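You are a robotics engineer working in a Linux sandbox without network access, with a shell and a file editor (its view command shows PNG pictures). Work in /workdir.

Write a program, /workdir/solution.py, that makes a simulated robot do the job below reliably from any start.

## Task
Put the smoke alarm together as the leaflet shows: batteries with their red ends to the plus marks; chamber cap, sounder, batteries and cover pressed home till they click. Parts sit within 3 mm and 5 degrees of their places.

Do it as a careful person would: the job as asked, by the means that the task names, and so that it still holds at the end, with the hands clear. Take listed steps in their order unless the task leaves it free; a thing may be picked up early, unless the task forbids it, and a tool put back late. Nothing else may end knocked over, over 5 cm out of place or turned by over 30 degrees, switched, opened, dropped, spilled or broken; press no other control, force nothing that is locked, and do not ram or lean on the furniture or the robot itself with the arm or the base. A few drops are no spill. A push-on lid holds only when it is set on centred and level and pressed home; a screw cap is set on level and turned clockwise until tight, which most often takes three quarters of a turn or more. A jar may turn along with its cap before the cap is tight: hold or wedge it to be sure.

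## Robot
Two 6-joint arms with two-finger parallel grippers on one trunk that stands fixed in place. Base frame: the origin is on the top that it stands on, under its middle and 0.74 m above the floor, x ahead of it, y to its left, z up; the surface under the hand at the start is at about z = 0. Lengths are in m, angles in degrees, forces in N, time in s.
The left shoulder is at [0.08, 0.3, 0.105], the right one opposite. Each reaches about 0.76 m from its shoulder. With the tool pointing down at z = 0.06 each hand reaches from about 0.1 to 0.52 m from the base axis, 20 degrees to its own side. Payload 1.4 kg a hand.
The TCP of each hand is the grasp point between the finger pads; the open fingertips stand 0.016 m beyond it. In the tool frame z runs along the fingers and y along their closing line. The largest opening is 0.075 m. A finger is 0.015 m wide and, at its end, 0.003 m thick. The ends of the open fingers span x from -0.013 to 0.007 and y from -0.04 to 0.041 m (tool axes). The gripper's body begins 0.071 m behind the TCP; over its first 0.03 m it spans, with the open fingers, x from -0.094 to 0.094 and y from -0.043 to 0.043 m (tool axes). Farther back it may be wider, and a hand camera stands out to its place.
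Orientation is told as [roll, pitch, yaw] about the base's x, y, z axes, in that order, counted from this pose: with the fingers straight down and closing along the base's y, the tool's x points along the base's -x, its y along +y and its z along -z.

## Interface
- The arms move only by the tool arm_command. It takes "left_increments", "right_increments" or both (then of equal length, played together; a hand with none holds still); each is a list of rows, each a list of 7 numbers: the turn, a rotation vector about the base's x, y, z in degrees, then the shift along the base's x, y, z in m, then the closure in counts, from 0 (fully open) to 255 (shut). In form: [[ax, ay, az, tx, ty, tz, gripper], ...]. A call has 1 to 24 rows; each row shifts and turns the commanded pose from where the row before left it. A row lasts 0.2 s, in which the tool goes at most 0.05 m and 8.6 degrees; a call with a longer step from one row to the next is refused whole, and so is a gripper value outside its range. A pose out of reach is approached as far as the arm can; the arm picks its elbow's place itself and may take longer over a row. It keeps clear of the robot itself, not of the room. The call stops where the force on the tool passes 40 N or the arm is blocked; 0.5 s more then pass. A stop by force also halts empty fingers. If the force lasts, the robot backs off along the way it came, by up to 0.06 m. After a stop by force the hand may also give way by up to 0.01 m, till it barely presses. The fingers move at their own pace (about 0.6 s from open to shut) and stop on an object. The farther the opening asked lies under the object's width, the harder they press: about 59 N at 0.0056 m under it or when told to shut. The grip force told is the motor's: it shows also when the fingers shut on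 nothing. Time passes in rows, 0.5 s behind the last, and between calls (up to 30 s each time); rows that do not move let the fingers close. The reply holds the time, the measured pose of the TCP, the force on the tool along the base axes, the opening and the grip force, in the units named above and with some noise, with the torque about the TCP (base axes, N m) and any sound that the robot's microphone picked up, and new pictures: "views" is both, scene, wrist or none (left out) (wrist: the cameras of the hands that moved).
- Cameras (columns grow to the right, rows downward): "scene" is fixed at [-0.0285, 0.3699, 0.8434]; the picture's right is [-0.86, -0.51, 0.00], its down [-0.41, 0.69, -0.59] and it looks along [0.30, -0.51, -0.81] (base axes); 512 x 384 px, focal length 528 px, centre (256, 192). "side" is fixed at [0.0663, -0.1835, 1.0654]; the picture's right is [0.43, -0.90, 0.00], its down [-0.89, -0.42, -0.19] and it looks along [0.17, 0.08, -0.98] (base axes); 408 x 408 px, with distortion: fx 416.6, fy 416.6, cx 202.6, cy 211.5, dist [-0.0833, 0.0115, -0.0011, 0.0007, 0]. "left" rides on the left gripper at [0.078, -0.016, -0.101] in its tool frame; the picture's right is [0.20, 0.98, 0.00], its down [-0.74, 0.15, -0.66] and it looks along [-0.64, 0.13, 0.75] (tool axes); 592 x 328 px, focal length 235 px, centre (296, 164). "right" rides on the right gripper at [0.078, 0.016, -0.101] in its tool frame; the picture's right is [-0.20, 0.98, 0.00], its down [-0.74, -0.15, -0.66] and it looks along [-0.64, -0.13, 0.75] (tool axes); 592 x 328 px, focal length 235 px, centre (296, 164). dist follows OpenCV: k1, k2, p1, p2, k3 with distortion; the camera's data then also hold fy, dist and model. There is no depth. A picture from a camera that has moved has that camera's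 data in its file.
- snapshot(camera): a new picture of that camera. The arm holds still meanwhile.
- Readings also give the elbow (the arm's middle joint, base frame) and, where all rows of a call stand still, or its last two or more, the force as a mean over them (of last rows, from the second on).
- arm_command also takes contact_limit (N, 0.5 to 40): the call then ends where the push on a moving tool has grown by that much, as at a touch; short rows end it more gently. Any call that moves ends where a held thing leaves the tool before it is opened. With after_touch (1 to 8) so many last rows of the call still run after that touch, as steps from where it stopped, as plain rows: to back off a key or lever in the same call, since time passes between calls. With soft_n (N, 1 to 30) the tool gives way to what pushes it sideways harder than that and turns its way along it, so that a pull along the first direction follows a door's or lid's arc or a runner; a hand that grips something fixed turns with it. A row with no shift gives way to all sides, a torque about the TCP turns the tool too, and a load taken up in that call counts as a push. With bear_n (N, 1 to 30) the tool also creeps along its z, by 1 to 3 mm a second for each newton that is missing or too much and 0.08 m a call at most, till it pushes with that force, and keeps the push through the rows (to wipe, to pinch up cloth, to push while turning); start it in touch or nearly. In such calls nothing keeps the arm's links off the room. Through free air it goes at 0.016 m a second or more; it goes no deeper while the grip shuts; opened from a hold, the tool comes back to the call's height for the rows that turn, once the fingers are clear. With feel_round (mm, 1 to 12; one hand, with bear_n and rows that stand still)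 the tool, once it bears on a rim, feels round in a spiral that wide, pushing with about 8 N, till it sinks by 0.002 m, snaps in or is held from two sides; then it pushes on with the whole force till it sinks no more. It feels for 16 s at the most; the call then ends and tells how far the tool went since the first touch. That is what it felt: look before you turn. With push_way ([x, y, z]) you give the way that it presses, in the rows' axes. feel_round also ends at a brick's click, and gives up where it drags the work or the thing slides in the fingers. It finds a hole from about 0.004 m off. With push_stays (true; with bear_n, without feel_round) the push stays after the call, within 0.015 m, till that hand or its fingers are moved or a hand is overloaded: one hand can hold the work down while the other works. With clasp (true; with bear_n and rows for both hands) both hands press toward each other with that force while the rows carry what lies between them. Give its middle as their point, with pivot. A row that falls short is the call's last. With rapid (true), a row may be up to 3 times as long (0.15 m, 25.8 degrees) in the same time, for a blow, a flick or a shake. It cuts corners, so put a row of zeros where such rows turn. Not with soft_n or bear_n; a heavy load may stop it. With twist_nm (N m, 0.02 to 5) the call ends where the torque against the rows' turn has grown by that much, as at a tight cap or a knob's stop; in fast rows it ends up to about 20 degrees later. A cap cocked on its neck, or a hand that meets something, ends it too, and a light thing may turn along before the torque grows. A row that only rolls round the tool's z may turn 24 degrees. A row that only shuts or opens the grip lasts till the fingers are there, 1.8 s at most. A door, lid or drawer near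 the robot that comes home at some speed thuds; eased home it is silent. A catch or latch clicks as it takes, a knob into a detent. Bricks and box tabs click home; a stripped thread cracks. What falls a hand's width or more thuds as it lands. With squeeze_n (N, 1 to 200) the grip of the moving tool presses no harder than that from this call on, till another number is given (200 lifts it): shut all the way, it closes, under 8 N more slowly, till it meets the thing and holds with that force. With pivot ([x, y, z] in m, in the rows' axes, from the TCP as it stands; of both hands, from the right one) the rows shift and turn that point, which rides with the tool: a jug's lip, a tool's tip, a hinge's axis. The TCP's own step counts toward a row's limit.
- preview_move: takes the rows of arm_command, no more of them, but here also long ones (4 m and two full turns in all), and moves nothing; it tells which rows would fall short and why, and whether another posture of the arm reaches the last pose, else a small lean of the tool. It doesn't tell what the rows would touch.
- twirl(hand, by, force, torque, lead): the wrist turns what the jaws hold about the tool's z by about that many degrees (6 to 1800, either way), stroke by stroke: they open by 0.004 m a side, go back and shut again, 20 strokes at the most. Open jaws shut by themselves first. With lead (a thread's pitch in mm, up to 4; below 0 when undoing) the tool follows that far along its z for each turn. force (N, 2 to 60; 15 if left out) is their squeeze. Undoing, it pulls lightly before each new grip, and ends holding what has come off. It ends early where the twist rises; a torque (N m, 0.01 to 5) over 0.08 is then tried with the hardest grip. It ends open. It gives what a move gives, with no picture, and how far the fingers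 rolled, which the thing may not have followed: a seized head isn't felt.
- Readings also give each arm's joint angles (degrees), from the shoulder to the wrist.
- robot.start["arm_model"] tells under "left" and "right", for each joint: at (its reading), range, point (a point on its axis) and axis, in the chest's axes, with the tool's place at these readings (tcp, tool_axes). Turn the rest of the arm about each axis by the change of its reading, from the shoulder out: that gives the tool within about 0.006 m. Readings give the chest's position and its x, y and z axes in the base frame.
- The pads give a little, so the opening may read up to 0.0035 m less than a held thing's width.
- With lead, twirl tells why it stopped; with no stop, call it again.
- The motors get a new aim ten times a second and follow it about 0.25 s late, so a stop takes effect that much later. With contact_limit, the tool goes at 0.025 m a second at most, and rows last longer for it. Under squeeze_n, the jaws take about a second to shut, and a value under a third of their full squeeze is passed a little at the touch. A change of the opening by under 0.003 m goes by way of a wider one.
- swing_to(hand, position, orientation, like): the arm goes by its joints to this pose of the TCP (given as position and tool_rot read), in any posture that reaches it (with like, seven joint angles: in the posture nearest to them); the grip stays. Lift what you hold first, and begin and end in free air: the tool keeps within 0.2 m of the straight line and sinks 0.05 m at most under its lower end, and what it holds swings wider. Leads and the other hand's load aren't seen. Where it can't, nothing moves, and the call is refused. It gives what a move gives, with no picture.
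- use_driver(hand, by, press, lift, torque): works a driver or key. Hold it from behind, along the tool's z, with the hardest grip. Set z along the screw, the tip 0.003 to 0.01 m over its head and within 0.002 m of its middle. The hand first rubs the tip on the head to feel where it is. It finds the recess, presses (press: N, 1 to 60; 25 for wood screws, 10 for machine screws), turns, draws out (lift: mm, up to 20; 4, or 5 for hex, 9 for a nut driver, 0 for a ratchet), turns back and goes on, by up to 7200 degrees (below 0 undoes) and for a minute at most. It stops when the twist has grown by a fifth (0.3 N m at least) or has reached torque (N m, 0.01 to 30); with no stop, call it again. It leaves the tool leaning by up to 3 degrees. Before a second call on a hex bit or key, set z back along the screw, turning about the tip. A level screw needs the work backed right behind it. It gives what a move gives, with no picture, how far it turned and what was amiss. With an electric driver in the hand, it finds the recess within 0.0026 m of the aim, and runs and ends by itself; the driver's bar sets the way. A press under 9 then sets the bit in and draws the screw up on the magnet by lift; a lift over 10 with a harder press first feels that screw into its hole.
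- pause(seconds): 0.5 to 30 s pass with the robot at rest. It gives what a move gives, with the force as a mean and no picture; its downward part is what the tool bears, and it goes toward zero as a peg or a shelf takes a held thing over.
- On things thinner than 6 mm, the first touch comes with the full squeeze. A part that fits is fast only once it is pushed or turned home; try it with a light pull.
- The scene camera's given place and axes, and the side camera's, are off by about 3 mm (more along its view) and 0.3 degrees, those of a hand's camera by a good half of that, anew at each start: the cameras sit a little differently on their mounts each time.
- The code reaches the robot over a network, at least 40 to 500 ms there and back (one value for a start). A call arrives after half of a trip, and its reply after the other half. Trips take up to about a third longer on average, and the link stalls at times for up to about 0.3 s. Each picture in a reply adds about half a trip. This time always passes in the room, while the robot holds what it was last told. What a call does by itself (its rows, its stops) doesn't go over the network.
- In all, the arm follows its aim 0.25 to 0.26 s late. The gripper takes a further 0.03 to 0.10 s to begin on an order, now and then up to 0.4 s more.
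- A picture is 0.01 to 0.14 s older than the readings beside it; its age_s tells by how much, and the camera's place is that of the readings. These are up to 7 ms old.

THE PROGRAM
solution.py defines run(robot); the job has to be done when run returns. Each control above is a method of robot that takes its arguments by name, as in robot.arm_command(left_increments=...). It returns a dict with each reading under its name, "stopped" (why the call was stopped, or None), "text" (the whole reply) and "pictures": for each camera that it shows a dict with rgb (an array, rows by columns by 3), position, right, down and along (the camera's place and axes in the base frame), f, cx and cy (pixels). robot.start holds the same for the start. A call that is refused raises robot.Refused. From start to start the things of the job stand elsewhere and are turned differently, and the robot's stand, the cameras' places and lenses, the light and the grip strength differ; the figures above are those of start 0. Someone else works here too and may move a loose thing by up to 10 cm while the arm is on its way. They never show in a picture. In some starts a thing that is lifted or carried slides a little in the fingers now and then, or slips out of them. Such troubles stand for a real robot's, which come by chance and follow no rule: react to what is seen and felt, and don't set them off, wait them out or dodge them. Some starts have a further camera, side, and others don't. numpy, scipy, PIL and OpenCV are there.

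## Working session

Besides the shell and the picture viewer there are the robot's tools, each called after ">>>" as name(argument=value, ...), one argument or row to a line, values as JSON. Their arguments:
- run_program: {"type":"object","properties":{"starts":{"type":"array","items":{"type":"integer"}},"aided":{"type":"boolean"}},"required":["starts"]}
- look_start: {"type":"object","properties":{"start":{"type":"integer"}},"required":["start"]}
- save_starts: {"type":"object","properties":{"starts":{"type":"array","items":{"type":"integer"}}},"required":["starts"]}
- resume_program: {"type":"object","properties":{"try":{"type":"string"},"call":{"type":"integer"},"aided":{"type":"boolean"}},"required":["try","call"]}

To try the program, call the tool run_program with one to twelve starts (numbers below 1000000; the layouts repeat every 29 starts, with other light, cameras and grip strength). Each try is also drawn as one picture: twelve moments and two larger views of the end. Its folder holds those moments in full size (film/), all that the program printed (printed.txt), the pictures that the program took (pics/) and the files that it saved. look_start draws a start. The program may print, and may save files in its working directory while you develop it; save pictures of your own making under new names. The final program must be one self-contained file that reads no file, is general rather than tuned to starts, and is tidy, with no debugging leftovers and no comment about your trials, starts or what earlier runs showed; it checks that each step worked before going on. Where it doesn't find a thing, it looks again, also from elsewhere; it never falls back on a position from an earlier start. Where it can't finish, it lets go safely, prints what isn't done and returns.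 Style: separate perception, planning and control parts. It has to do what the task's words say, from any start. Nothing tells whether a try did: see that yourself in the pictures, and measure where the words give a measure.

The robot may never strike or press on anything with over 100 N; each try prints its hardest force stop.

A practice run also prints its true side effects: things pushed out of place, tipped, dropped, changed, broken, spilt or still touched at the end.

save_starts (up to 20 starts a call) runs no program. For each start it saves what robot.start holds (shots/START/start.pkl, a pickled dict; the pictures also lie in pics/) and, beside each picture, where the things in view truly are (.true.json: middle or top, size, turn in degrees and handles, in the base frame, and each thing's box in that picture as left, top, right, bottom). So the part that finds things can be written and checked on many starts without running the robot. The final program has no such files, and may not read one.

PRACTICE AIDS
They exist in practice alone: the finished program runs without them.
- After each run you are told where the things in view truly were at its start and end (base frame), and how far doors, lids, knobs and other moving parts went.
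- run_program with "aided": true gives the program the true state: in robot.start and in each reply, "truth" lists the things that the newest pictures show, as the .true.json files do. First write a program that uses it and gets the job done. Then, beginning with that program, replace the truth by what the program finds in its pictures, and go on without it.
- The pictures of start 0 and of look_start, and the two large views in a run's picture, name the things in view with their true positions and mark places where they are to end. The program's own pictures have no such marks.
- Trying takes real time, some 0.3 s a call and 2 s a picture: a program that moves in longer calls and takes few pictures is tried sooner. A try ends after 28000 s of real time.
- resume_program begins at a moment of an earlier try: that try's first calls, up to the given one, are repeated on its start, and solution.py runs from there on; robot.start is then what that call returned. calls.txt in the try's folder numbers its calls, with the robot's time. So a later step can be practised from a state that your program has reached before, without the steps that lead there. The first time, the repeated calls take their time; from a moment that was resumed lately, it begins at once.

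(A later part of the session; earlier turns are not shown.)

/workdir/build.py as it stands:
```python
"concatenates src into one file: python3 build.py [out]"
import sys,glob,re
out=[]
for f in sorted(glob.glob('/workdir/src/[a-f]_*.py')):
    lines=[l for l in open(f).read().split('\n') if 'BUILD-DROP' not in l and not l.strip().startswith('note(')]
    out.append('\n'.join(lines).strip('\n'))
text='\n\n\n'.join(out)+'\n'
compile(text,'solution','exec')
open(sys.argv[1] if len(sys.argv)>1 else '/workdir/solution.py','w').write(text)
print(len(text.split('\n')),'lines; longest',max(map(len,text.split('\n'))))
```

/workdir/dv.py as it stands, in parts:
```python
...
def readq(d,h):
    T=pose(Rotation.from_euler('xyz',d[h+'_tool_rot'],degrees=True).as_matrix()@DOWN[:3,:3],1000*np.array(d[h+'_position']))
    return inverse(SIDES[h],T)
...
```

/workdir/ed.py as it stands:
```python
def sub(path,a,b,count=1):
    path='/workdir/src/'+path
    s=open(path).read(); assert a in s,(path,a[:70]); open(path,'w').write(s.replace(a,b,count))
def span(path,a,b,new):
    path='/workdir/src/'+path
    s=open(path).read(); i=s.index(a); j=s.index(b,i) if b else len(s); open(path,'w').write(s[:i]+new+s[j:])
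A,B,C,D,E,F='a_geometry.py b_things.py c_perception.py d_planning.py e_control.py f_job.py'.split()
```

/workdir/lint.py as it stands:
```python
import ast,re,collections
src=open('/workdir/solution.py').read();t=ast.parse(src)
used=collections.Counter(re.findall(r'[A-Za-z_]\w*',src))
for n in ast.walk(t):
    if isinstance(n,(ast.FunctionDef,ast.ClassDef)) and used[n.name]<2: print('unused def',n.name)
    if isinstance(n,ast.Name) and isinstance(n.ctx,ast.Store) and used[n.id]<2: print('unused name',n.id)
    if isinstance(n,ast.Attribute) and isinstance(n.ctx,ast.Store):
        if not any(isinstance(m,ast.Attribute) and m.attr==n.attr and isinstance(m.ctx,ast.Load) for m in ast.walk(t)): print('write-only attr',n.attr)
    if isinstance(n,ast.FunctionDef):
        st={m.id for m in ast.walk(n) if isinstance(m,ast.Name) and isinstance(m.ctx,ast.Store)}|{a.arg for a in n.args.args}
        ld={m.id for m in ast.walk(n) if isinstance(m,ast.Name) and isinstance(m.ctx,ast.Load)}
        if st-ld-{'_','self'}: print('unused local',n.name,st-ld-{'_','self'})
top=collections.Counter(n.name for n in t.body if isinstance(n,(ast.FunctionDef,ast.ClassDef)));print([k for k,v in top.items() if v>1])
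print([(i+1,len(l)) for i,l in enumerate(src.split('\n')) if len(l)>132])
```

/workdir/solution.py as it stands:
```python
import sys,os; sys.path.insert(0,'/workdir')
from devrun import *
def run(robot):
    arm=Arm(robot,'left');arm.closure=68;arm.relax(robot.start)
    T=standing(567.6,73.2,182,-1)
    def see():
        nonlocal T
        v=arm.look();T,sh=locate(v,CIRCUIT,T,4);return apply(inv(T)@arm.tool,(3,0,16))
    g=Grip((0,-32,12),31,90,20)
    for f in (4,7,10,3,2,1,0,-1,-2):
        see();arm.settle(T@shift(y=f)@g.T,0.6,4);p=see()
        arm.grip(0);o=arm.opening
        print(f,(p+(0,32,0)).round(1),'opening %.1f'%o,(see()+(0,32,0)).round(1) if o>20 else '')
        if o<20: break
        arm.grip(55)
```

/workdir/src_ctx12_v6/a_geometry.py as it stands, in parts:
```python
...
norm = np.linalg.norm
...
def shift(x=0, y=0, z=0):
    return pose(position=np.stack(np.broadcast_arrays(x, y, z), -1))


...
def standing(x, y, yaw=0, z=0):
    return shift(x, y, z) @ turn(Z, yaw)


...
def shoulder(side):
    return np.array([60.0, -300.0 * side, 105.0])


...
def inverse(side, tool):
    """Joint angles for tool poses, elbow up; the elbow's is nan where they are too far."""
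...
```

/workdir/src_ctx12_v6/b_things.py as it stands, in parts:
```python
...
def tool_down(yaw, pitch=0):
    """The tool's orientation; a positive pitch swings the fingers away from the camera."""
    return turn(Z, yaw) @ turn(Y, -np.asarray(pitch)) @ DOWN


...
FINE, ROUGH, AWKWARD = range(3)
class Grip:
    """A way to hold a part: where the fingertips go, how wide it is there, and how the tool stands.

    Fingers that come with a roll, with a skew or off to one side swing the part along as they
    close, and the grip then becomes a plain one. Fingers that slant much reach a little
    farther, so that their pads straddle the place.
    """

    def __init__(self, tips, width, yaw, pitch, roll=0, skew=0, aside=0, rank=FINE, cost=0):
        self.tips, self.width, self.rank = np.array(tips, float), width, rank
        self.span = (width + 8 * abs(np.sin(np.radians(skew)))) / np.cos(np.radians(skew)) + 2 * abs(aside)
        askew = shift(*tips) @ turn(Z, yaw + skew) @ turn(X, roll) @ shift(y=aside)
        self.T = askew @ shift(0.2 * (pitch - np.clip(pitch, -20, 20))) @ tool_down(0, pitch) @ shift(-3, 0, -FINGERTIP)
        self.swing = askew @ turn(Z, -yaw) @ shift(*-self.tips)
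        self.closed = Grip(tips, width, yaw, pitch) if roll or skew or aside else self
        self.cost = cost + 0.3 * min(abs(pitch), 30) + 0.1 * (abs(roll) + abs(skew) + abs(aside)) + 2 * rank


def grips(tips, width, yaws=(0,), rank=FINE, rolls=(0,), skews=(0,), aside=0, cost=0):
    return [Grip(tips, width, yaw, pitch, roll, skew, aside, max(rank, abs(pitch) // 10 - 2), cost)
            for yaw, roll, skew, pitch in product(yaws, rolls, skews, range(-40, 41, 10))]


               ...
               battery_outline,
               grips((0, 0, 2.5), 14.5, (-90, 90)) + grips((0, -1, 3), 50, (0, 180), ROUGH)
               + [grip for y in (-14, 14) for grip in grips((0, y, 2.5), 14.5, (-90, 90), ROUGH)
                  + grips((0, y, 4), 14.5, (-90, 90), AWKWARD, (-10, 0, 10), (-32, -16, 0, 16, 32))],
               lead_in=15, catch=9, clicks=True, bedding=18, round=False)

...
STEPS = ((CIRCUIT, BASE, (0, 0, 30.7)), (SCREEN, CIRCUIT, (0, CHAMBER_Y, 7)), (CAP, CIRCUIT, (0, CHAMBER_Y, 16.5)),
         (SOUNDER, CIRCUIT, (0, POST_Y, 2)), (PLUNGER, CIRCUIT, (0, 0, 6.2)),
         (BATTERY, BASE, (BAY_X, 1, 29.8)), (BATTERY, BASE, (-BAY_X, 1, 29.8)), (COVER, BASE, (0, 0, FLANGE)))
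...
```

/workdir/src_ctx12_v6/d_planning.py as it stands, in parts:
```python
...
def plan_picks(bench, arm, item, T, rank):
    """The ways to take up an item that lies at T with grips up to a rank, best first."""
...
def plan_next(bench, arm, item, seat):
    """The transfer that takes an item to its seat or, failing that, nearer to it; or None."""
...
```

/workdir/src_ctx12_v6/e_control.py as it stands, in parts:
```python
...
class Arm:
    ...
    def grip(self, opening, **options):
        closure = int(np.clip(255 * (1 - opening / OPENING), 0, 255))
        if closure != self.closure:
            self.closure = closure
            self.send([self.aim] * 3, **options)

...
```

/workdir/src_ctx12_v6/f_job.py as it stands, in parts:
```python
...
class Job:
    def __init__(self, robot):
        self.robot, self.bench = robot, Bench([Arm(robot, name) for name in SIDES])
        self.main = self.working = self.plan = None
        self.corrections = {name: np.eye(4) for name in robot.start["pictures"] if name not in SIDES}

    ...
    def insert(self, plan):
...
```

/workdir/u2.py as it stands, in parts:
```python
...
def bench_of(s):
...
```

>>> resume_program(
  try="057_start480",
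  call=47,
)

```text
start 480: the program crashed; ended at 99 s after 2 calls; force stops 0; side effects: none; picture: runs/061_start480/film.png
truly, at the start (base frame, m): circuit board middle [0.568, 0.076, 0.013], turned 92.0 degrees; insect screen middle [0.18, -0.169, 0.005], turned -58.0 degrees; red test plunger middle [0.264, -0.044, 0.022], turned 19.0 degrees; chamber cap middle [0.333, 0.042, 0.006], turned 63.0 degrees; sounder middle [0.338, 0.185, 0.008], turned -124.0 degrees; blue battery middle [0.193, -0.328, 0.007], turned 91.0 degrees; blue battery middle [0.391, -0.441, 0.007], turned -73.0 degrees; alarm cover middle [0.348, -0.592, 0.027], turned -20.0 degrees; leaflet middle [0.579, -0.287, 0.133], turned -87.0 degrees; battery rest middle [0.265, -0.375, 0.006], turned -90.0 degrees
truly, at the end (base frame, m): circuit board middle [0.568, 0.076, 0.013], turned 92.0 degrees; insect screen middle [0.18, -0.169, 0.005], turned -58.0 degrees; red test plunger middle [0.264, -0.044, 0.022], turned 19.0 degrees; chamber cap middle [0.333, 0.042, 0.006], turned 63.0 degrees; sounder middle [0.338, 0.185, 0.008], turned -124.0 degrees; blue battery middle [0.193, -0.328, 0.007], turned 91.0 degrees; blue battery middle [0.391, -0.441, 0.007], turned -73.0 degrees; alarm cover middle [0.348, -0.592, 0.027], turned -20.0 degrees; battery rest middle [0.265, -0.375, 0.006], turned -90.0 degrees; leaflet middle [0.579, -0.287, 0.133], turned -87.0 degrees
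Traceback (most recent call last):
  File "solution.py", line 11, in run
    see();arm.settle(T@shift(y=f)@g.T,0.6,4);p=see()
          ~~~~~~~~~~^^^^^^^^^^^^^^^^^^^^^^^^
  File "/workdir/src/e_control.py", line 161, in settle
    self.step(tool)
    ~~~~~~~~~^^^^^^
  File "/workdir/src/e_control.py", line 142, in step
    way, here = self.shortfall(tool), self.tool
                ~~~~~~~~~~~~~~^^^^^^
  File "/workdir/src/e_control.py", line 130, in shortfall
    raise Setback("out of the %s arm's reach" % self.name)
a_geometry.Setback: out of the left arm's reach
```

```bash
cd /workdir && python3 - <<'E'
from devrun import *
T=standing(567.6,73.2,182,-1);g=Grip((0,-32,12),31,90,20)
for f in (0,4,10): print(inverse(-1,T@shift(y=f)@g.T),(T@shift(y=f)@g.T)[:3,3])
print(readq({'left_position': [0.5667, 0.1149, 0.0253], 'left_tool_rot': [-0.5, 19.4, 90.8]},'left'))
E
cat runs/061_start480/calls.txt; cat runs/061_start480/pics/*left.json | tail -c 400
```

```text
[ 19.25    nan    nan    nan  71.41 -67.52] [566.39 107.83  27.06]
[ 19.65    nan    nan    nan  71.46 -67.1 ] [566.53 103.83  27.06]
[ 20.24    nan    nan    nan  71.54 -66.48] [566.74  97.84  27.06]
[  9.95  62.54  37.92  75.26  71.05 101.55]
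1 2.4 s arm_command
2 4.8 s arm_command
3 4.8 s snapshot
4 5.0 s snapshot
5 8.6 s preview_move
6 10.6 s arm_command
7 11.3 s arm_command
8 11.7 s preview_move
9 16.7 s arm_command
10 17.5 s arm_command
11 18.0 s preview_move
12 23.4 s arm_command
13 27.9 s arm_command
14 28.7 s arm_command
15 29.1 s preview_move
16 32.9 s arm_command
17 33.7 s arm_command
18 43.2 s preview_move
19 45.6 s arm_command
20 45.8 s preview_move
21 50.1 s arm_command
22 50.9 s arm_command
23 51.9 s preview_move
24 55.7 s arm_command
25 56.6 s arm_command
26 56.9 s preview_move
27 58.9 s arm_command
28 59.7 s arm_command
29 60.2 s preview_move
30 65.6 s arm_command
31 67.7 s arm_command
32 68.5 s arm_command
33 76.6 s arm_command
34 76.8 s preview_move
35 82.2 s arm_command
36 83.0 s arm_command
37 83.7 s arm_command
38 86.0 s arm_command
39 86.8 s arm_command
40 89.1 s arm_command
41 89.9 s arm_command
42 91.0 s arm_command
43 92.0 s arm_command
44 93.6 s arm_command
45 94.5 s arm_command
46 96.2 s arm_command
47 97.2 s arm_command
48 98.0 s swing_to
49 98.7 s arm_command
{"position": [0.5822, 0.0748, 0.1433], "right": [-0.9757, -0.2087, 0.0663], "down": [-0.1697, 0.9121, 0.3732], "along": [-0.1384, 0.3529, -0.9254], "f": 235.2, "cx": 296.0, "cy": 164.0, "age_s": 0.053}
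```

```bash
cd /workdir && sed -i 's/31,90,20)/31,-90,-20)/' solution.py; cp solution.py tmp/window.py
```

```text
(no output)
```

>>> resume_program(
  try="057_start480",
  call=47,
)

```text
start 480: the program ran to its end; ended at 198 s after 82 calls; force stops 0; side effects: none; picture: runs/062_start480/film.png
truly, at the start (base frame, m): circuit board middle [0.568, 0.076, 0.013], turned 92.0 degrees; insect screen middle [0.18, -0.169, 0.005], turned -58.0 degrees; red test plunger middle [0.264, -0.044, 0.022], turned 19.0 degrees; chamber cap middle [0.333, 0.042, 0.006], turned 63.0 degrees; sounder middle [0.338, 0.185, 0.008], turned -124.0 degrees; blue battery middle [0.193, -0.328, 0.007], turned 91.0 degrees; blue battery middle [0.391, -0.441, 0.007], turned -73.0 degrees; alarm cover middle [0.348, -0.592, 0.027], turned -20.0 degrees; leaflet middle [0.579, -0.287, 0.133], turned -87.0 degrees; battery rest middle [0.265, -0.375, 0.006], turned -90.0 degrees
truly, at the end (base frame, m): circuit board middle [0.559, 0.032, 0.013], turned 76.0 degrees; insect screen middle [0.18, -0.169, 0.005], turned -58.0 degrees; red test plunger middle [0.264, -0.044, 0.022], turned 19.0 degrees; chamber cap middle [0.333, 0.042, 0.006], turned 63.0 degrees; sounder middle [0.338, 0.185, 0.008], turned -124.0 degrees; blue battery middle [0.193, -0.328, 0.007], turned 91.0 degrees; blue battery middle [0.391, -0.441, 0.007], turned -73.0 degrees; alarm cover middle [0.348, -0.592, 0.027], turned -20.0 degrees; battery rest middle [0.265, -0.375, 0.006], turned -90.0 degrees; leaflet middle [0.579, -0.287, 0.133], turned -87.0 degrees
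4 [-0.9  4.2 10.5] opening 29.7 [ 0.   3.2 10.7]
7 [ 0.8  6.9 10.9] opening 30.1 [ 0.1  6.7 10.8]
10 [-0.8 10.6 16.4] opening 29.8 [ 0.1 10.4 16.3]
3 [ 0.4  4.2 13.2] opening 29.6 [ 0.1  4.1 13. ]
2 [ 3.3  2.  13.6] opening 29.8 [ 0.2  1.4 13.6]
1 [-2.1  1.4 15.8] opening 29.8 [ 0.1  1.1 15.1]
0 [0.2 1.  9.4] opening 28.4 [-0.1 -4.8 10.4]
-1 [-0.5 -2.8 12.3] opening 29.4 [ 0.2 -3.  12.2]
-2 [ 0.3 -2.3  7.9] opening 0.2
```

```bash
cd /workdir && python3 - <<'E'
from ed import *
sub(B,'shift(0.2 * (pitch - np.clip(pitch, -20, 20))) @ tool_down(0, pitch)','shift(farther) @ tool_down(0, pitch)')
sub(B,'''        self.T = askew @ shift(farther)''','''        farther = np.interp(pitch, (-40, -20, 0, 20, 40), (-6, -3.5, 0, 1, 4))
        self.T = askew @ shift(farther)''')
sub(B,'Fingers that slant much reach a little\n    farther,','Fingers that slant reach a little\n    farther,')
E
python3 build.py && python3 lint.py | tail -2 && cp solution.py tmp/built_v7.py && cp -r src src_ctx12_v7
export OMP_NUM_THREADS=1; (python3 u2.py 0 > tmp/u0.txt 2>&1 & python3 u2.py 1 > tmp/u1.txt 2>&1; wait); cat tmp/u0.txt tmp/u1.txt
python3 - <<'E'
from u2 import *
for s in range(29):
    b=bench_of(s);main=min(b.arms,key=lambda a:norm(shoulder(a.side)-b.base[:3,3]));o=[]
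    for it,(part,host,place) in zip(b.items,STEPS):
        seat=b.seat(host,place)
        if it.T is not None:
            p=plan_next(b,main,it,seat)
            if p is None or p.merit<8: o.append((part.name,p and (p.final,round(p.merit,1))))
        it.T,it.fitted=seat,True
    if o: print(s,o)
E
```

```text
2069 lines; longest 131
[]
[]
16 circuit board [632.  11.] reach 641 in leaflet [ 64. 297.] feet 531 others 227
1 of 1200
7 chamber cap [636. 382.] reach 581 in leaflet [ 26. 249.] feet 533 others 228
17 battery [ 116. -240.] reach 81 in leaflet [-489.  -94.] feet 19 others 90
2 of 1114
1 [('cover', None)]
12 [('insect screen', (False, np.float64(6.5)))]
17 [('battery', (False, np.float64(-6.5)))]
```

```bash
cd /workdir && cat > u6.py <<'E'
import sys
sys.path.insert(0,'/workdir/'+sys.argv[1]);import f_job
from u2 import *
for s in (1,12,17):
    b=bench_of(s);main=min(b.arms,key=lambda a:norm(shoulder(a.side)-b.base[:3,3]));o=[]
    for it,(part,host,place) in zip(b.items,STEPS):
        seat=b.seat(host,place)
        if it.T is not None:
            p=plan_next(b,main,it,seat)
            if p is None or p.merit<8: o.append((part.name,it.T[:2,3],p and (p.final,round(p.merit,1),p.grip.cost),[len(plan_picks(b,a,it,it.T,2)) for a in b.arms]))
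        it.T,it.fitted=seat,True
    print(sys.argv[1],s,o,main.name,b.base[:2,3],b.leaflet[:2,3])
E
export OMP_NUM_THREADS=1; python3 u6.py src_ctx12_v5 & python3 u6.py src_ctx12_v7; wait; for d in runs/*; do s=${d##*start}; if [ $((s%29)) = 1 ]; then grep -H "PLAN.*cover" $d/dev.txt 2>/dev/null | cut -c1-170; fi; done
```

```text
src_ctx12_v5 1 [('cover', array([ 494., -330.]), None, [0, 0])] right [321.95 -96.76] [ 579.78 -345.4 ]
src_ctx12_v5 12 [] right [ 219.48 -187.54] [ 526.46 -105.13]
src_ctx12_v5 17 [('battery', array([ 133., -308.]), (False, np.float64(0.2), 16.2), [0, 11])] right [ 321.67 -190.11] [ 601.43 -128.33]
src_ctx12_v7 1 [('cover', array([ 494., -330.]), None, [0, 0])] right [321.95 -96.76] [ 579.78 -345.4 ]
src_ctx12_v7 12 [('insect screen', array([  46., -175.]), (False, np.float64(6.5), 3.0), [12, 11])] right [ 219.48 -187.54] [ 526.46 -105.13]
src_ctx12_v7 17 [('battery', array([ 133., -308.]), (False, np.float64(-6.5), 16.2), [0, 7])] right [ 321.67 -190.11] [ 601.43 -128.33]
runs/029_start117/dev.txt:326 t=546 cpu=63 PLAN right cover final from [ 182. -240.   -0.] to [ 0.  0. 22.] merit 20.4 open 75 tips [ 0.  0. 42.] cost 0.0
runs/033_start146/dev.txt:333 t=619 cpu=64 PLAN right cover final from [ 181. -240.   -0.] to [ 0.  0. 22.] merit 20.4 open 75 tips [ 0.  0. 42.] cost 0.0
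runs/037_start349/dev.txt:344 t=627 cpu=84 PLAN right cover final from [ 157. -244.    0.] to [ 0.  0. 22.] merit 21.0 open 75 tips [ 0.  0. 42.] cost 0.0
```

```bash
cd /workdir && python3 - <<'E'
from ed import *
sub(B,'''Fingers that slant reach a little
    farther, so that their pads straddle the place.''','''Where the part is curved, fingers that slant
    reach a little farther, so that their pads straddle its widest place.''')
sub(B,'def __init__(self, tips, width, yaw, pitch, roll=0,','def __init__(self, tips, width, curved, yaw, pitch, roll=0,')
sub(B,'farther = np.interp(','farther = curved * np.interp(')
sub(B,'Grip(tips, width, yaw, pitch) if','Grip(tips, width, curved, yaw, pitch) if')
sub(B,'skews=(0,), aside=0, cost=0):','skews=(0,), aside=0, curved=True, cost=0):')
sub(B,'[Grip(tips, width, yaw, pitch, roll,','[Grip(tips, width, curved, yaw, pitch, roll,')
span(B,'               grips((0, 0, 2.5), 14.5','               lead_in=15','''               grips((0, 0, 2.5), 14.5, (-90, 90), curved=False) + grips((0, -1, 3), 50, (0, 180), ROUGH, curved=False)
               + [grip for y in (-14, 14) for grip in grips((0, y, 2.5), 14.5, (-90, 90), ROUGH, curved=False)
                  + grips((0, y, 4), 14.5, (-90, 90), AWKWARD, (-10, 0, 10), (-32, -16, 0, 16, 32), curved=False)],
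''')
E
python3 build.py && python3 lint.py | tail -2 && cp solution.py tmp/built_v7.py && rm -r src_ctx12_v7 && cp -r src src_ctx12_v7; python3 u6.py src | cut -c1-140
```

```text
2069 lines; longest 131
[]
[]
src 1 [('cover', array([ 494., -330.]), None, [0, 0])] right [321.95 -96.76] [ 579.78 -345.4 ]
src 12 [('insect screen', array([  46., -175.]), (False, np.float64(6.5), 3.0), [12, 11])] right [ 219.48 -187.54] [ 526.46 -105.13]
src 17 [('battery', array([ 133., -308.]), (False, np.float64(0.2), 16.2), [0, 11])] right [ 321.67 -190.11] [ 601.43 -128.33]
```

>>> run_program(
  starts=[491,492,493,494,495,496,497,498,499,500,501,502],
)

```text
start 491: the program ran to its end; ended at 613 s after 378 calls; force stops 0; side effects: none; picture: runs/063_start491/film.png
truly, at the start (base frame, m): circuit board middle [0.131, 0.013, 0.013], turned 37.0 degrees; insect screen middle [0.124, 0.155, 0.005], turned 37.0 degrees; red test plunger middle [0.483, -0.114, 0.022], turned 115.0 degrees; chamber cap middle [0.393, 0.068, 0.006], turned -75.0 degrees; sounder middle [0.344, 0.005, 0.008], turned 21.0 degrees; blue battery middle [0.453, -0.271, 0.007], turned 96.0 degrees; blue battery middle [0.161, -0.226, 0.007], turned 51.0 degrees; alarm cover middle [0.417, -0.421, 0.027], turned -91.0 degrees; battery rest middle [0.265, -0.375, 0.006], turned -90.0 degrees; leaflet middle [0.621, -0.228, 0.133], turned -93.0 degrees
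truly, at the end (base frame, m): circuit board middle [0.321, -0.19, 0.043], turned -90.0 degrees; insect screen middle [0.321, -0.222, 0.042], turned -8.0 degrees; red test plunger middle [0.32, -0.19, 0.058], turned 97.0 degrees; chamber cap middle [0.321, -0.222, 0.053], turned 149.0 degrees; sounder middle [0.321, -0.158, 0.04], turned 6.0 degrees; blue battery middle [0.364, -0.19, 0.037], turned -90.0 degrees; blue battery middle [0.276, -0.19, 0.037], turned -90.0 degrees; alarm cover middle [0.32, -0.19, 0.049], turned -15.0 degrees; battery rest middle [0.265, -0.375, 0.006], turned -90.0 degrees; leaflet middle [0.621, -0.228, 0.133], turned -93.0 degrees
Setback: there is no free way for the right arm.
The smoke alarm is assembled.

start 492: the program ran to its end; ended at 618 s after 370 calls; force stops 0; side effects: none; picture: runs/063_start492/film.png
truly, at the start (base frame, m): circuit board middle [0.196, -0.042, 0.013], turned 16.0 degrees; insect screen middle [0.138, -0.236, 0.005], turned -102.0 degrees; red test plunger middle [0.362, -0.018, 0.022], turned 175.0 degrees; chamber cap middle [0.255, 0.137, 0.006], turned 111.0 degrees; sounder middle [0.435, 0.211, 0.008], turned -53.0 degrees; blue battery middle [0.145, -0.387, 0.007], turned -102.0 degrees; blue battery middle [0.448, -0.386, 0.007], turned -101.0 degrees; alarm cover middle [0.243, -0.559, 0.027], turned 81.0 degrees; leaflet middle [0.588, -0.266, 0.133], turned -91.0 degrees; battery rest middle [0.265, -0.375, 0.006], turned -90.0 degrees
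truly, at the end (base frame, m): circuit board middle [0.319, -0.191, 0.043], turned -90.0 degrees; insect screen middle [0.319, -0.223, 0.042], turned -44.0 degrees; red test plunger middle [0.319, -0.191, 0.058], turned -156.0 degrees; chamber cap middle [0.319, -0.223, 0.053], turned 155.0 degrees; sounder middle [0.319, -0.159, 0.04], turned -158.0 degrees; blue battery middle [0.276, -0.19, 0.037], turned -89.0 degrees; blue battery middle [0.364, -0.19, 0.037], turned -90.0 degrees; alarm cover middle [0.32, -0.19, 0.049], turned -159.0 degrees; battery rest middle [0.265, -0.375, 0.006], turned -90.0 degrees; leaflet middle [0.588, -0.266, 0.133], turned -91.0 degrees
The smoke alarm is assembled.

start 493: the program ran to its end; ended at 537 s after 342 calls; force stops 0; side effects: none; picture: runs/063_start493/film.png
truly, at the start (base frame, m): circuit board middle [0.252, -0.23, 0.013], turned 44.0 degrees; insect screen middle [0.095, -0.014, 0.005], turned 168.0 degrees; red test plunger middle [0.225, 0.164, 0.022], turned -65.0 degrees; chamber cap middle [0.202, 0.113, 0.006], turned 44.0 degrees; sounder middle [0.397, 0.027, 0.008], turned -58.0 degrees; blue battery middle [0.286, -0.334, 0.007], turned 104.0 degrees; blue battery middle [0.531, -0.083, 0.007], turned 51.0 degrees; alarm cover middle [0.594, -0.237, 0.027], turned 132.0 degrees; battery rest middle [0.382, -0.219, 0.006], turned -45.0 degrees; leaflet middle [0.529, 0.136, 0.133], turned -46.0 degrees
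truly, at the end (base frame, m): circuit board middle [0.291, -0.049, 0.043], turned -45.0 degrees; insect screen middle [0.314, -0.072, 0.042], turned -164.0 degrees; red test plunger middle [0.29, -0.05, 0.058], turned -46.0 degrees; chamber cap middle [0.313, -0.072, 0.053], turned 119.0 degrees; sounder middle [0.268, -0.026, 0.04], turned 47.0 degrees; blue battery middle [0.259, -0.081, 0.037], turned -46.0 degrees; blue battery middle [0.321, -0.018, 0.037], turned -45.0 degrees; alarm cover middle [0.29, -0.049, 0.049], turned -123.0 degrees; battery rest middle [0.382, -0.219, 0.006], turned -45.0 degrees; leaflet middle [0.529, 0.136, 0.133], turned -46.0 degrees
The smoke alarm is assembled.

start 494: the program ran to its end; ended at 699 s after 477 calls; force stops 0; side effects: none; picture: runs/063_start494/film.png
truly, at the start (base frame, m): circuit board middle [0.107, 0.13, 0.013], turned -162.0 degrees; insect screen middle [0.387, 0.087, 0.005], turned 6.0 degrees; red test plunger middle [0.335, 0.31, 0.022], turned -160.0 degrees; chamber cap middle [0.291, 0.112, 0.006], turned -147.0 degrees; sounder middle [0.081, -0.018, 0.008], turned 119.0 degrees; blue battery middle [0.438, -0.081, 0.007], turned -172.0 degrees; blue battery middle [0.135, -0.186, 0.007], turned 51.0 degrees; alarm cover middle [0.494, -0.33, 0.027], turned -163.0 degrees; battery rest middle [0.265, -0.275, 0.006], turned -90.0 degrees; leaflet middle [0.617, -0.011, 0.133], turned -90.0 degrees
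truly, at the end (base frame, m): circuit board middle [0.321, -0.091, 0.043], turned -90.0 degrees; insect screen middle [0.321, -0.123, 0.042], turned 127.0 degrees; red test plunger middle [0.32, -0.09, 0.058], turned 142.0 degrees; chamber cap middle [0.321, -0.123, 0.053], turned -102.0 degrees; sounder middle [0.321, -0.059, 0.04], turned -165.0 degrees; blue battery middle [0.364, -0.09, 0.037], turned -90.0 degrees; blue battery middle [0.276, -0.09, 0.037], turned -90.0 degrees; alarm cover middle [0.32, -0.09, 0.049], turned -12.0 degrees; battery rest middle [0.265, -0.275, 0.006], turned -90.0 degrees
Setback: the circuit board does not go in.
The smoke alarm is assembled.

start 495: the program ran to its end; ended at 571 s after 375 calls; force stops 0; side effects: none; picture: runs/063_start495/film.png
truly, at the start (base frame, m): circuit board middle [0.188, 0.152, 0.013], turned -26.0 degrees; insect screen middle [0.375, 0.058, 0.005], turned -43.0 degrees; red test plunger middle [0.276, 0.25, 0.022], turned -104.0 degrees; chamber cap middle [0.374, 0.156, 0.006], turned 153.0 degrees; sounder middle [0.121, 0.054, 0.008], turned -96.0 degrees; blue battery middle [0.35, -0.262, 0.007], turned 56.0 degrees; blue battery middle [0.126, -0.054, 0.007], turned 177.0 degrees; alarm cover middle [0.362, -0.42, 0.027], turned 162.0 degrees; battery rest middle [0.265, -0.275, 0.006], turned -90.0 degrees; leaflet middle [0.56, -0.079, 0.133], turned -92.0 degrees
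truly, at the end (base frame, m): circuit board middle [0.321, -0.091, 0.043], turned -90.0 degrees; insect screen middle [0.321, -0.123, 0.042], turned -104.0 degrees; red test plunger middle [0.32, -0.091, 0.058], turned -165.0 degrees; chamber cap middle [0.321, -0.123, 0.053], turned -177.0 degrees; sounder middle [0.321, -0.059, 0.04], turned -142.0 degrees; blue battery middle [0.364, -0.09, 0.037], turned -90.0 degrees; blue battery middle [0.276, -0.09, 0.037], turned -90.0 degrees; alarm cover middle [0.32, -0.09, 0.049], turned -123.0 degrees; battery rest middle [0.265, -0.275, 0.006], turned -90.0 degrees
The smoke alarm is assembled.

start 496: the program ran to its end; ended at 537 s after 362 calls; force stops 0; side effects: none; picture: runs/063_start496/film.png
truly, at the start (base frame, m): circuit board middle [0.294, 0.001, 0.013], turned -66.0 degrees; insect screen middle [0.184, -0.26, 0.005], turned -83.0 degrees; red test plunger middle [0.177, 0.164, 0.022], turned -141.0 degrees; chamber cap middle [0.44, 0.053, 0.006], turned -121.0 degrees; sounder middle [0.452, -0.339, 0.008], turned 1.0 degrees; blue battery middle [0.428, -0.398, 0.007], turned 68.0 degrees; blue battery middle [0.332, -0.425, 0.011], turned 127.0 degrees; alarm cover middle [0.427, -0.658, 0.027], turned -21.0 degrees; battery rest middle [0.317, -0.478, 0.006], turned -78.0 degrees; leaflet middle [0.603, -0.144, 0.133], turned -87.0 degrees
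truly, at the end (base frame, m): circuit board middle [0.321, -0.24, 0.043], turned -90.0 degrees; insect screen middle [0.321, -0.272, 0.042], turned -8.0 degrees; red test plunger middle [0.32, -0.24, 0.058], turned -179.0 degrees; chamber cap middle [0.321, -0.272, 0.053], turned 91.0 degrees; sounder middle [0.32, -0.208, 0.04], turned 91.0 degrees; blue battery middle [0.364, -0.24, 0.037], turned -90.0 degrees; blue battery middle [0.276, -0.24, 0.037], turned -91.0 degrees; alarm cover middle [0.32, -0.24, 0.049], turned -39.0 degrees; battery rest middle [0.317, -0.478, 0.006], turned -78.0 degrees
The smoke alarm is assembled.

start 497: the program ran to its end; ended at 496 s after 304 calls; force stops 0; side effects: none; picture: runs/063_start497/film.png
truly, at the start (base frame, m): circuit board middle [0.48, 0.015, 0.013], turned 166.0 degrees; insect screen middle [0.144, -0.084, 0.005], turned -27.0 degrees; red test plunger middle [0.457, -0.073, 0.022], turned 55.0 degrees; chamber cap middle [0.343, 0.083, 0.006], turned -125.0 degrees; sounder middle [0.328, 0.151, 0.008], turned -165.0 degrees; blue battery middle [0.282, -0.044, 0.007], turned 102.0 degrees; blue battery middle [0.126, -0.156, 0.007], turned 21.0 degrees; alarm cover middle [0.379, -0.525, 0.027], turned -91.0 degrees; battery rest middle [0.265, -0.375, 0.006], turned -90.0 degrees; leaflet middle [0.618, -0.268, 0.133], turned -90.0 degrees
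truly, at the end (base frame, m): circuit board middle [0.321, -0.191, 0.043], turned -90.0 degrees; insect screen middle [0.321, -0.223, 0.042], turned -28.0 degrees; red test plunger middle [0.32, -0.191, 0.058], turned 96.0 degrees; chamber cap middle [0.321, -0.223, 0.053], turned 84.0 degrees; sounder middle [0.32, -0.159, 0.04], turned 164.0 degrees; blue battery middle [0.364, -0.19, 0.037], turned -90.0 degrees; blue battery middle [0.276, -0.19, 0.037], turned -90.0 degrees; alarm cover middle [0.32, -0.19, 0.049], turned -92.0 degrees; battery rest middle [0.265, -0.375, 0.006], turned -90.0 degrees; leaflet middle [0.618, -0.268, 0.133], turned -90.0 degrees
The smoke alarm is assembled.

start 498: the program ran to its end; ended at 603 s after 361 calls; force stops 0; side effects: none; picture: runs/063_start498/film.png
truly, at the start (base frame, m): circuit board middle [0.247, 0.485, 0.013], turned -113.0 degrees; insect screen middle [0.407, 0.461, 0.005], turned 108.0 degrees; red test plunger middle [0.222, 0.394, 0.022], turned 165.0 degrees; chamber cap middle [0.174, 0.601, 0.006], turned 155.0 degrees; sounder middle [0.34, 0.431, 0.008], turned 67.0 degrees; blue battery middle [0.447, 0.04, 0.007], turned 33.0 degrees; blue battery middle [0.144, 0.204, 0.007], turned 95.0 degrees; alarm cover middle [0.277, -0.177, 0.027], turned -153.0 degrees; battery rest middle [0.265, 0.025, 0.006], turned -90.0 degrees
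truly, at the end (base frame, m): circuit board middle [0.319, 0.209, 0.043], turned -90.0 degrees; insect screen middle [0.319, 0.177, 0.042], turned 31.0 degrees; red test plunger middle [0.32, 0.209, 0.058], turned 46.0 degrees; chamber cap middle [0.319, 0.177, 0.053], turned 50.0 degrees; sounder middle [0.319, 0.241, 0.04], turned 67.0 degrees; blue battery middle [0.364, 0.21, 0.037], turned -89.0 degrees; blue battery middle [0.276, 0.21, 0.037], turned -90.0 degrees; alarm cover middle [0.32, 0.21, 0.049], turned 116.0 degrees; battery rest middle [0.265, 0.025, 0.006], turned -90.0 degrees; white pizza box lid flap middle [0.21, -0.682, 0.002], turned to 0.0 degrees (shut 90.0, open 0.0); leaflet middle [0.592, 0.326, 0.133], turned -96.0 degrees
truly, parts that move: white pizza box lid flap turns from 90 (shut) to 0 (open) degrees: 0 at the start, 0 to 0 on the way, 0 at the end
The smoke alarm is assembled.

start 499: the program ran to its end; ended at 576 s after 389 calls; force stops 0; side effects: none; picture: runs/063_start499/film.png
truly, at the start (base frame, m): circuit board middle [0.27, 0.459, 0.013], turned -135.0 degrees; insect screen middle [0.428, 0.546, 0.005], turned -104.0 degrees; red test plunger middle [0.175, 0.555, 0.022], turned 122.0 degrees; chamber cap middle [0.159, 0.258, 0.006], turned -84.0 degrees; sounder middle [0.161, 0.13, 0.008], turned -7.0 degrees; blue battery middle [0.364, 0.013, 0.013], turned -179.0 degrees; blue battery middle [0.146, -0.088, 0.007], turned -91.0 degrees; alarm cover middle [0.401, -0.19, 0.027], turned -18.0 degrees; leaflet middle [0.587, 0.28, 0.133], turned -78.0 degrees; battery rest middle [0.332, 0.04, 0.006], turned -84.0 degrees
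truly, at the end (base frame, m): circuit board middle [0.319, 0.21, 0.043], turned -91.0 degrees; insect screen middle [0.32, 0.178, 0.042], turned 180.0 degrees; red test plunger middle [0.319, 0.211, 0.058], turned -44.0 degrees; sounder middle [0.32, 0.242, 0.04], turned 83.0 degrees; blue battery middle [0.364, 0.21, 0.038], turned -89.0 degrees; blue battery middle [0.276, 0.21, 0.037], turned -90.0 degrees; alarm cover middle [0.32, 0.21, 0.049], turned 42.0 degrees; battery rest middle [0.332, 0.04, 0.006], turned -84.0 degrees; white pizza box lid flap middle [0.21, -0.682, 0.002], turned to 0.0 degrees (shut 90.0, open 0.0); leaflet middle [0.587, 0.28, 0.133], turned -78.0 degrees
truly, parts that move: white pizza box lid flap turns from 90 (shut) to 0 (open) degrees: 0 at the start, 0 to 0 on the way, 0 at the end
The smoke alarm is assembled.

start 500: the program ran to its end; ended at 668 s after 411 calls; force stops 0; side effects: none; picture: runs/063_start500/film.png
truly, at the start (base frame, m): circuit board middle [0.379, 0.615, 0.013], turned -34.0 degrees; insect screen middle [0.345, 0.469, 0.005], turned 16.0 degrees; red test plunger middle [0.208, 0.338, 0.022], turned 128.0 degrees; chamber cap middle [0.57, 0.414, 0.006], turned -90.0 degrees; sounder middle [0.313, 0.402, 0.008], turned -141.0 degrees; blue battery middle [0.098, -0.005, 0.007], turned -140.0 degrees; blue battery middle [0.135, 0.174, 0.007], turned 112.0 degrees; alarm cover middle [0.438, -0.205, 0.027], turned 128.0 degrees; battery rest middle [0.265, 0.025, 0.006], turned -90.0 degrees; white pizza box lid flap middle [0.21, -0.682, 0.002], turned to 0.0 degrees (shut 90.0, open 0.0)
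truly, at the end (base frame, m): circuit board middle [0.319, 0.21, 0.043], turned -90.0 degrees; insect screen middle [0.318, 0.177, 0.042], turned -60.0 degrees; red test plunger middle [0.32, 0.21, 0.058], turned 0.0 degrees; chamber cap middle [0.319, 0.178, 0.053], turned 58.0 degrees; sounder middle [0.319, 0.242, 0.04], turned -128.0 degrees; blue battery middle [0.276, 0.21, 0.037], turned -90.0 degrees; blue battery middle [0.364, 0.21, 0.037], turned -89.0 degrees; alarm cover middle [0.32, 0.21, 0.049], turned 68.0 degrees; battery rest middle [0.265, 0.025, 0.006], turned -90.0 degrees; white pizza box lid flap middle [0.21, -0.682, 0.002], turned to 0.0 degrees (shut 90.0, open 0.0)
truly, parts that move: white pizza box lid flap turns from 90 (shut) to 0 (open) degrees: 0 at the start, 0 to 0 on the way, 0 at the end
Setback: there is no room for the hand at the battery.
The smoke alarm is assembled.

start 501: the program ran to its end; ended at 561 s after 360 calls; force stops 0; side effects: none; picture: runs/063_start501/film.png
truly, at the start (base frame, m): circuit board middle [0.391, 0.221, 0.013], turned -151.0 degrees; insect screen middle [0.433, 0.075, 0.005], turned 120.0 degrees; red test plunger middle [0.22, 0.217, 0.022], turned -91.0 degrees; chamber cap middle [0.326, 0.11, 0.006], turned -139.0 degrees; sounder middle [0.113, -0.036, 0.008], turned 3.0 degrees; blue battery middle [0.444, -0.308, 0.007], turned -124.0 degrees; blue battery middle [0.108, -0.128, 0.007], turned 154.0 degrees; alarm cover middle [0.313, -0.44, 0.027], turned -23.0 degrees; battery rest middle [0.265, -0.275, 0.006], turned -90.0 degrees; leaflet middle [0.6, -0.031, 0.133], turned -95.0 degrees
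truly, at the end (base frame, m): circuit board middle [0.321, -0.091, 0.043], turned -90.0 degrees; insect screen middle [0.321, -0.123, 0.042], turned 136.0 degrees; red test plunger middle [0.32, -0.091, 0.058], turned -136.0 degrees; chamber cap middle [0.321, -0.123, 0.053], turned -57.0 degrees; sounder middle [0.321, -0.059, 0.04], turned -28.0 degrees; blue battery middle [0.364, -0.09, 0.037], turned -90.0 degrees; blue battery middle [0.276, -0.09, 0.037], turned -90.0 degrees; alarm cover middle [0.32, -0.09, 0.049], turned 69.0 degrees; battery rest middle [0.265, -0.275, 0.006], turned -90.0 degrees
Setback: the chamber cap lies otherwise than thought.
The smoke alarm is assembled.

start 502: the program ran to its end; ended at 655 s after 390 calls; force stops 0; side effects: none; picture: runs/063_start502/film.png
truly, at the start (base frame, m): circuit board middle [0.161, 0.153, 0.013], turned -129.0 degrees; insect screen middle [0.295, 0.195, 0.005], turned 163.0 degrees; red test plunger middle [0.249, 0.293, 0.022], turned -24.0 degrees; chamber cap middle [0.397, 0.113, 0.006], turned 151.0 degrees; sounder middle [0.392, -0.249, 0.008], turned 65.0 degrees; blue battery middle [0.442, -0.24, 0.007], turned -104.0 degrees; blue battery middle [0.154, -0.021, 0.007], turned 61.0 degrees; alarm cover middle [0.432, -0.52, 0.027], turned 161.0 degrees; battery rest middle [0.265, -0.275, 0.006], turned -90.0 degrees; leaflet middle [0.591, -0.14, 0.133], turned -89.0 degrees
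truly, at the end (base frame, m): circuit board middle [0.321, -0.091, 0.043], turned -90.0 degrees; insect screen middle [0.322, -0.123, 0.042], turned 88.0 degrees; red test plunger middle [0.32, -0.091, 0.058], turned -120.0 degrees; chamber cap middle [0.321, -0.123, 0.053], turned -60.0 degrees; sounder middle [0.321, -0.059, 0.04], turned 93.0 degrees; blue battery middle [0.364, -0.09, 0.037], turned -90.0 degrees; blue battery middle [0.276, -0.09, 0.037], turned -91.0 degrees; alarm cover middle [0.32, -0.09, 0.049], turned 146.0 degrees; battery rest middle [0.265, -0.275, 0.006], turned -90.0 degrees; leaflet middle [0.591, -0.14, 0.133], turned -89.0 degrees
The smoke alarm is assembled.
```

```bash
cd /workdir && cmp solution.py tmp/built_v7.py && echo same && python3 inner.py 063 && ls runs | tail -15 && cat inner.py && cat blend.py
```

```text
same
060_start480
061_start480
062_start480
063_start491
063_start492
063_start493
063_start494
063_start495
063_start496
063_start497
063_start498
063_start499
063_start500
063_start501
063_start502
"last close view of the open alarm in each try of a run -> tmp/b.png"
import glob,json,sys,numpy as np
from PIL import Image,ImageDraw
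ims=[]
for d in sorted(glob.glob(f'/workdir/runs/{sys.argv[1]}_start*')):
    F=sorted((f for f in glob.glob(d+'/pics/*.png') if f.endswith(('left.png','right.png'))),key=lambda f:int(f.split('/')[-1].split('_')[0]))
    best=None
    for f in F[::-1]:
        a=np.array(Image.open(f).convert('RGB')).astype(int)[40:300,150:450]
        blue=((a[...,2]>a[...,0]+35)&(a[...,2]>a[...,1]+15)).sum()
        if blue>1200: best=f;break
    im=Image.open(best).convert('RGB').crop((96,0,496,328));ImageDraw.Draw(im).text((3,3),d[-3:]+' '+best.split('/')[-1],fill=(255,255,0));ims.append(np.array(im))
while len(ims)%4: ims.append(0*ims[0])
Image.fromarray(np.vstack([np.hstack(ims[k:k+4]) for k in range(0,len(ims),4)])).save('/workdir/tmp/b.png')
"blend.py run start...: first frame in red, last in cyan"
import glob,sys,numpy as np
from PIL import Image,ImageDraw
ims=[]
for a in sys.argv[1:]:
    F=sorted(glob.glob(f'/workdir/runs/*_start{a}/film/*'));F=[f for f in F if f.rsplit('/',2)[0]==F[-1].rsplit('/',2)[0]]
    p,q=(np.array(Image.open(f).convert('L')) for f in (F[0],F[-1]))
    im=Image.fromarray(np.dstack([p,q,q])[:,53:587]).resize((400,300));ImageDraw.Draw(im).text((3,3),a,fill=(255,255,0));ims.append(np.array(im))
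while len(ims)%4: ims.append(0*ims[0])
Image.fromarray(np.vstack([np.hstack(ims[k:k+4]) for k in range(0,len(ims),4)])).save('/workdir/tmp/a.png')
```

View /workdir/tmp/b.png

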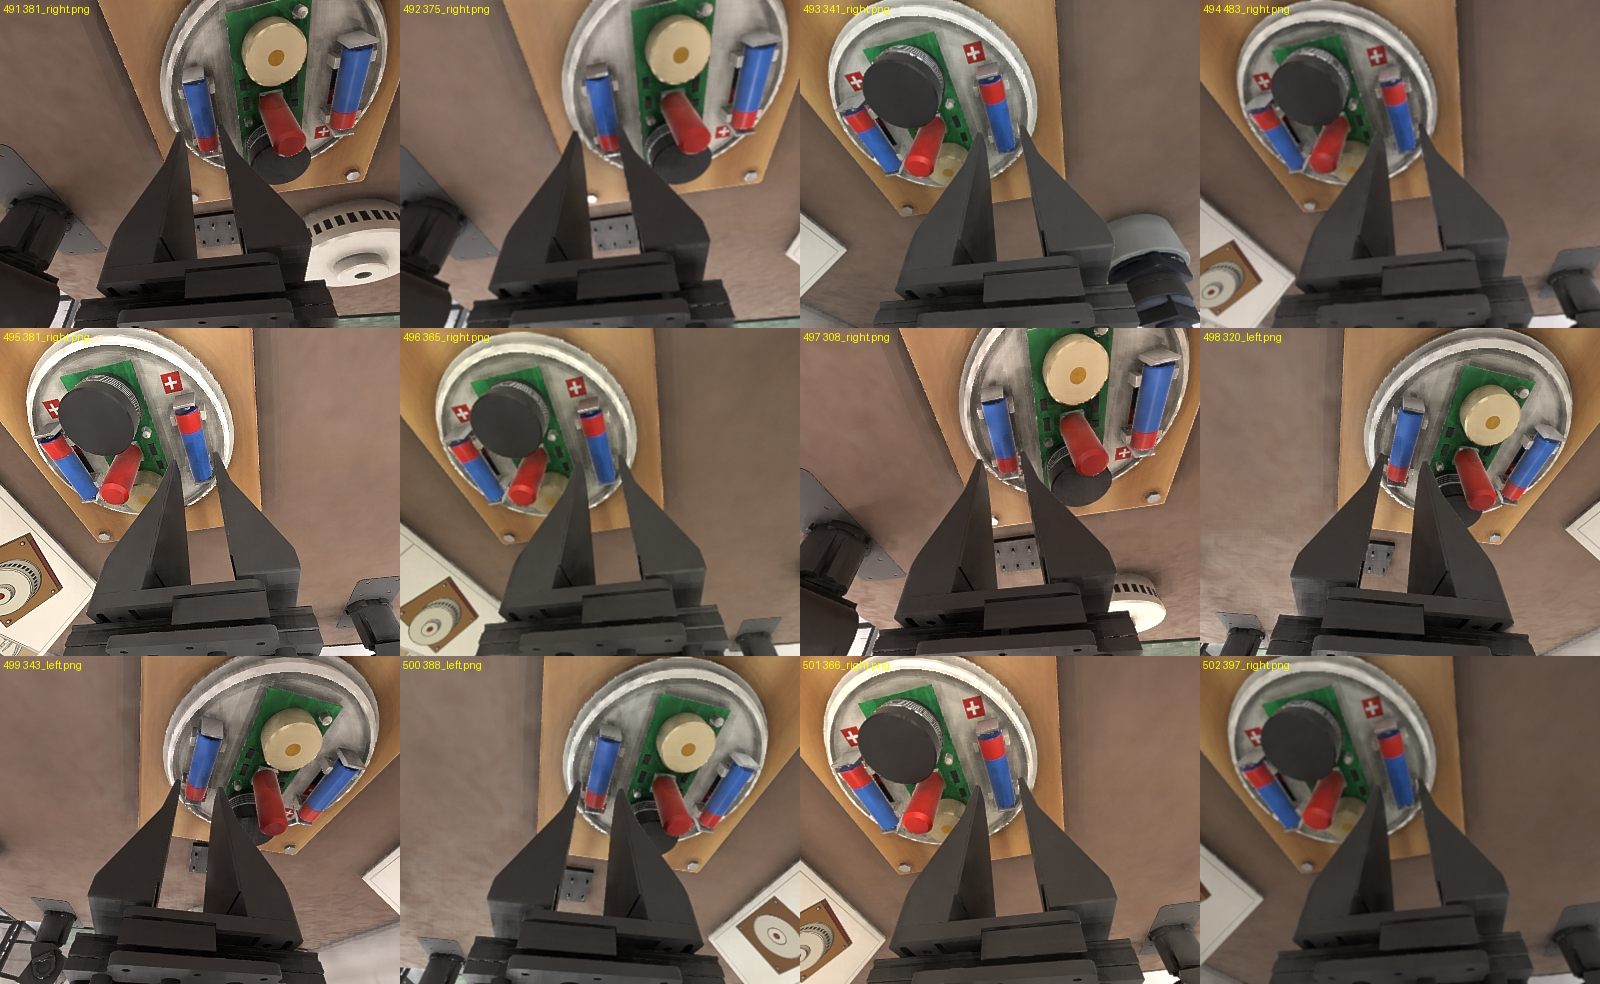

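```bash
cd /workdir && python3 blend.py 491 492 493 494 495 496 497 498 499 500 501 502; cat runs/063_start494/printed.txt; ls runs/063_start494/pics | grep png | head -80
```

```text
Setback: the circuit board does not go in.
The smoke alarm is assembled.
000_left.png
000_right.png
000_scene.png
000_side.png
003_scene.png
004_side.png
008_right.png
012_right.png
017_right.png
021_right.png
026_right.png
029_right.png
031_right.png
036_right.png
040_right.png
042_right.png
049_right.png
052_right.png
059_right.png
061_right.png
068_right.png
071_right.png
078_right.png
080_right.png
101_right.png
104_right.png
113_right.png
115_right.png
122_right.png
124_right.png
133_right.png
138_right.png
152_right.png
154_right.png
157_right.png
161_right.png
165_right.png
167_right.png
172_right.png
175_right.png
182_right.png
186_right.png
191_right.png
194_right.png
196_right.png
200_right.png
204_right.png
206_right.png
215_right.png
219_right.png
223_right.png
226_right.png
228_right.png
233_right.png
236_right.png
239_right.png
247_right.png
254_right.png
257_right.png
261_right.png
264_right.png
266_right.png
270_right.png
273_right.png
275_right.png
286_right.png
289_right.png
292_right.png
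298_left.png
301_left.png
306_left.png
310_left.png
316_left.png
318_left.png
320_left.png
325_left.png
328_left.png
344_right.png
347_right.png
349_right.png
```

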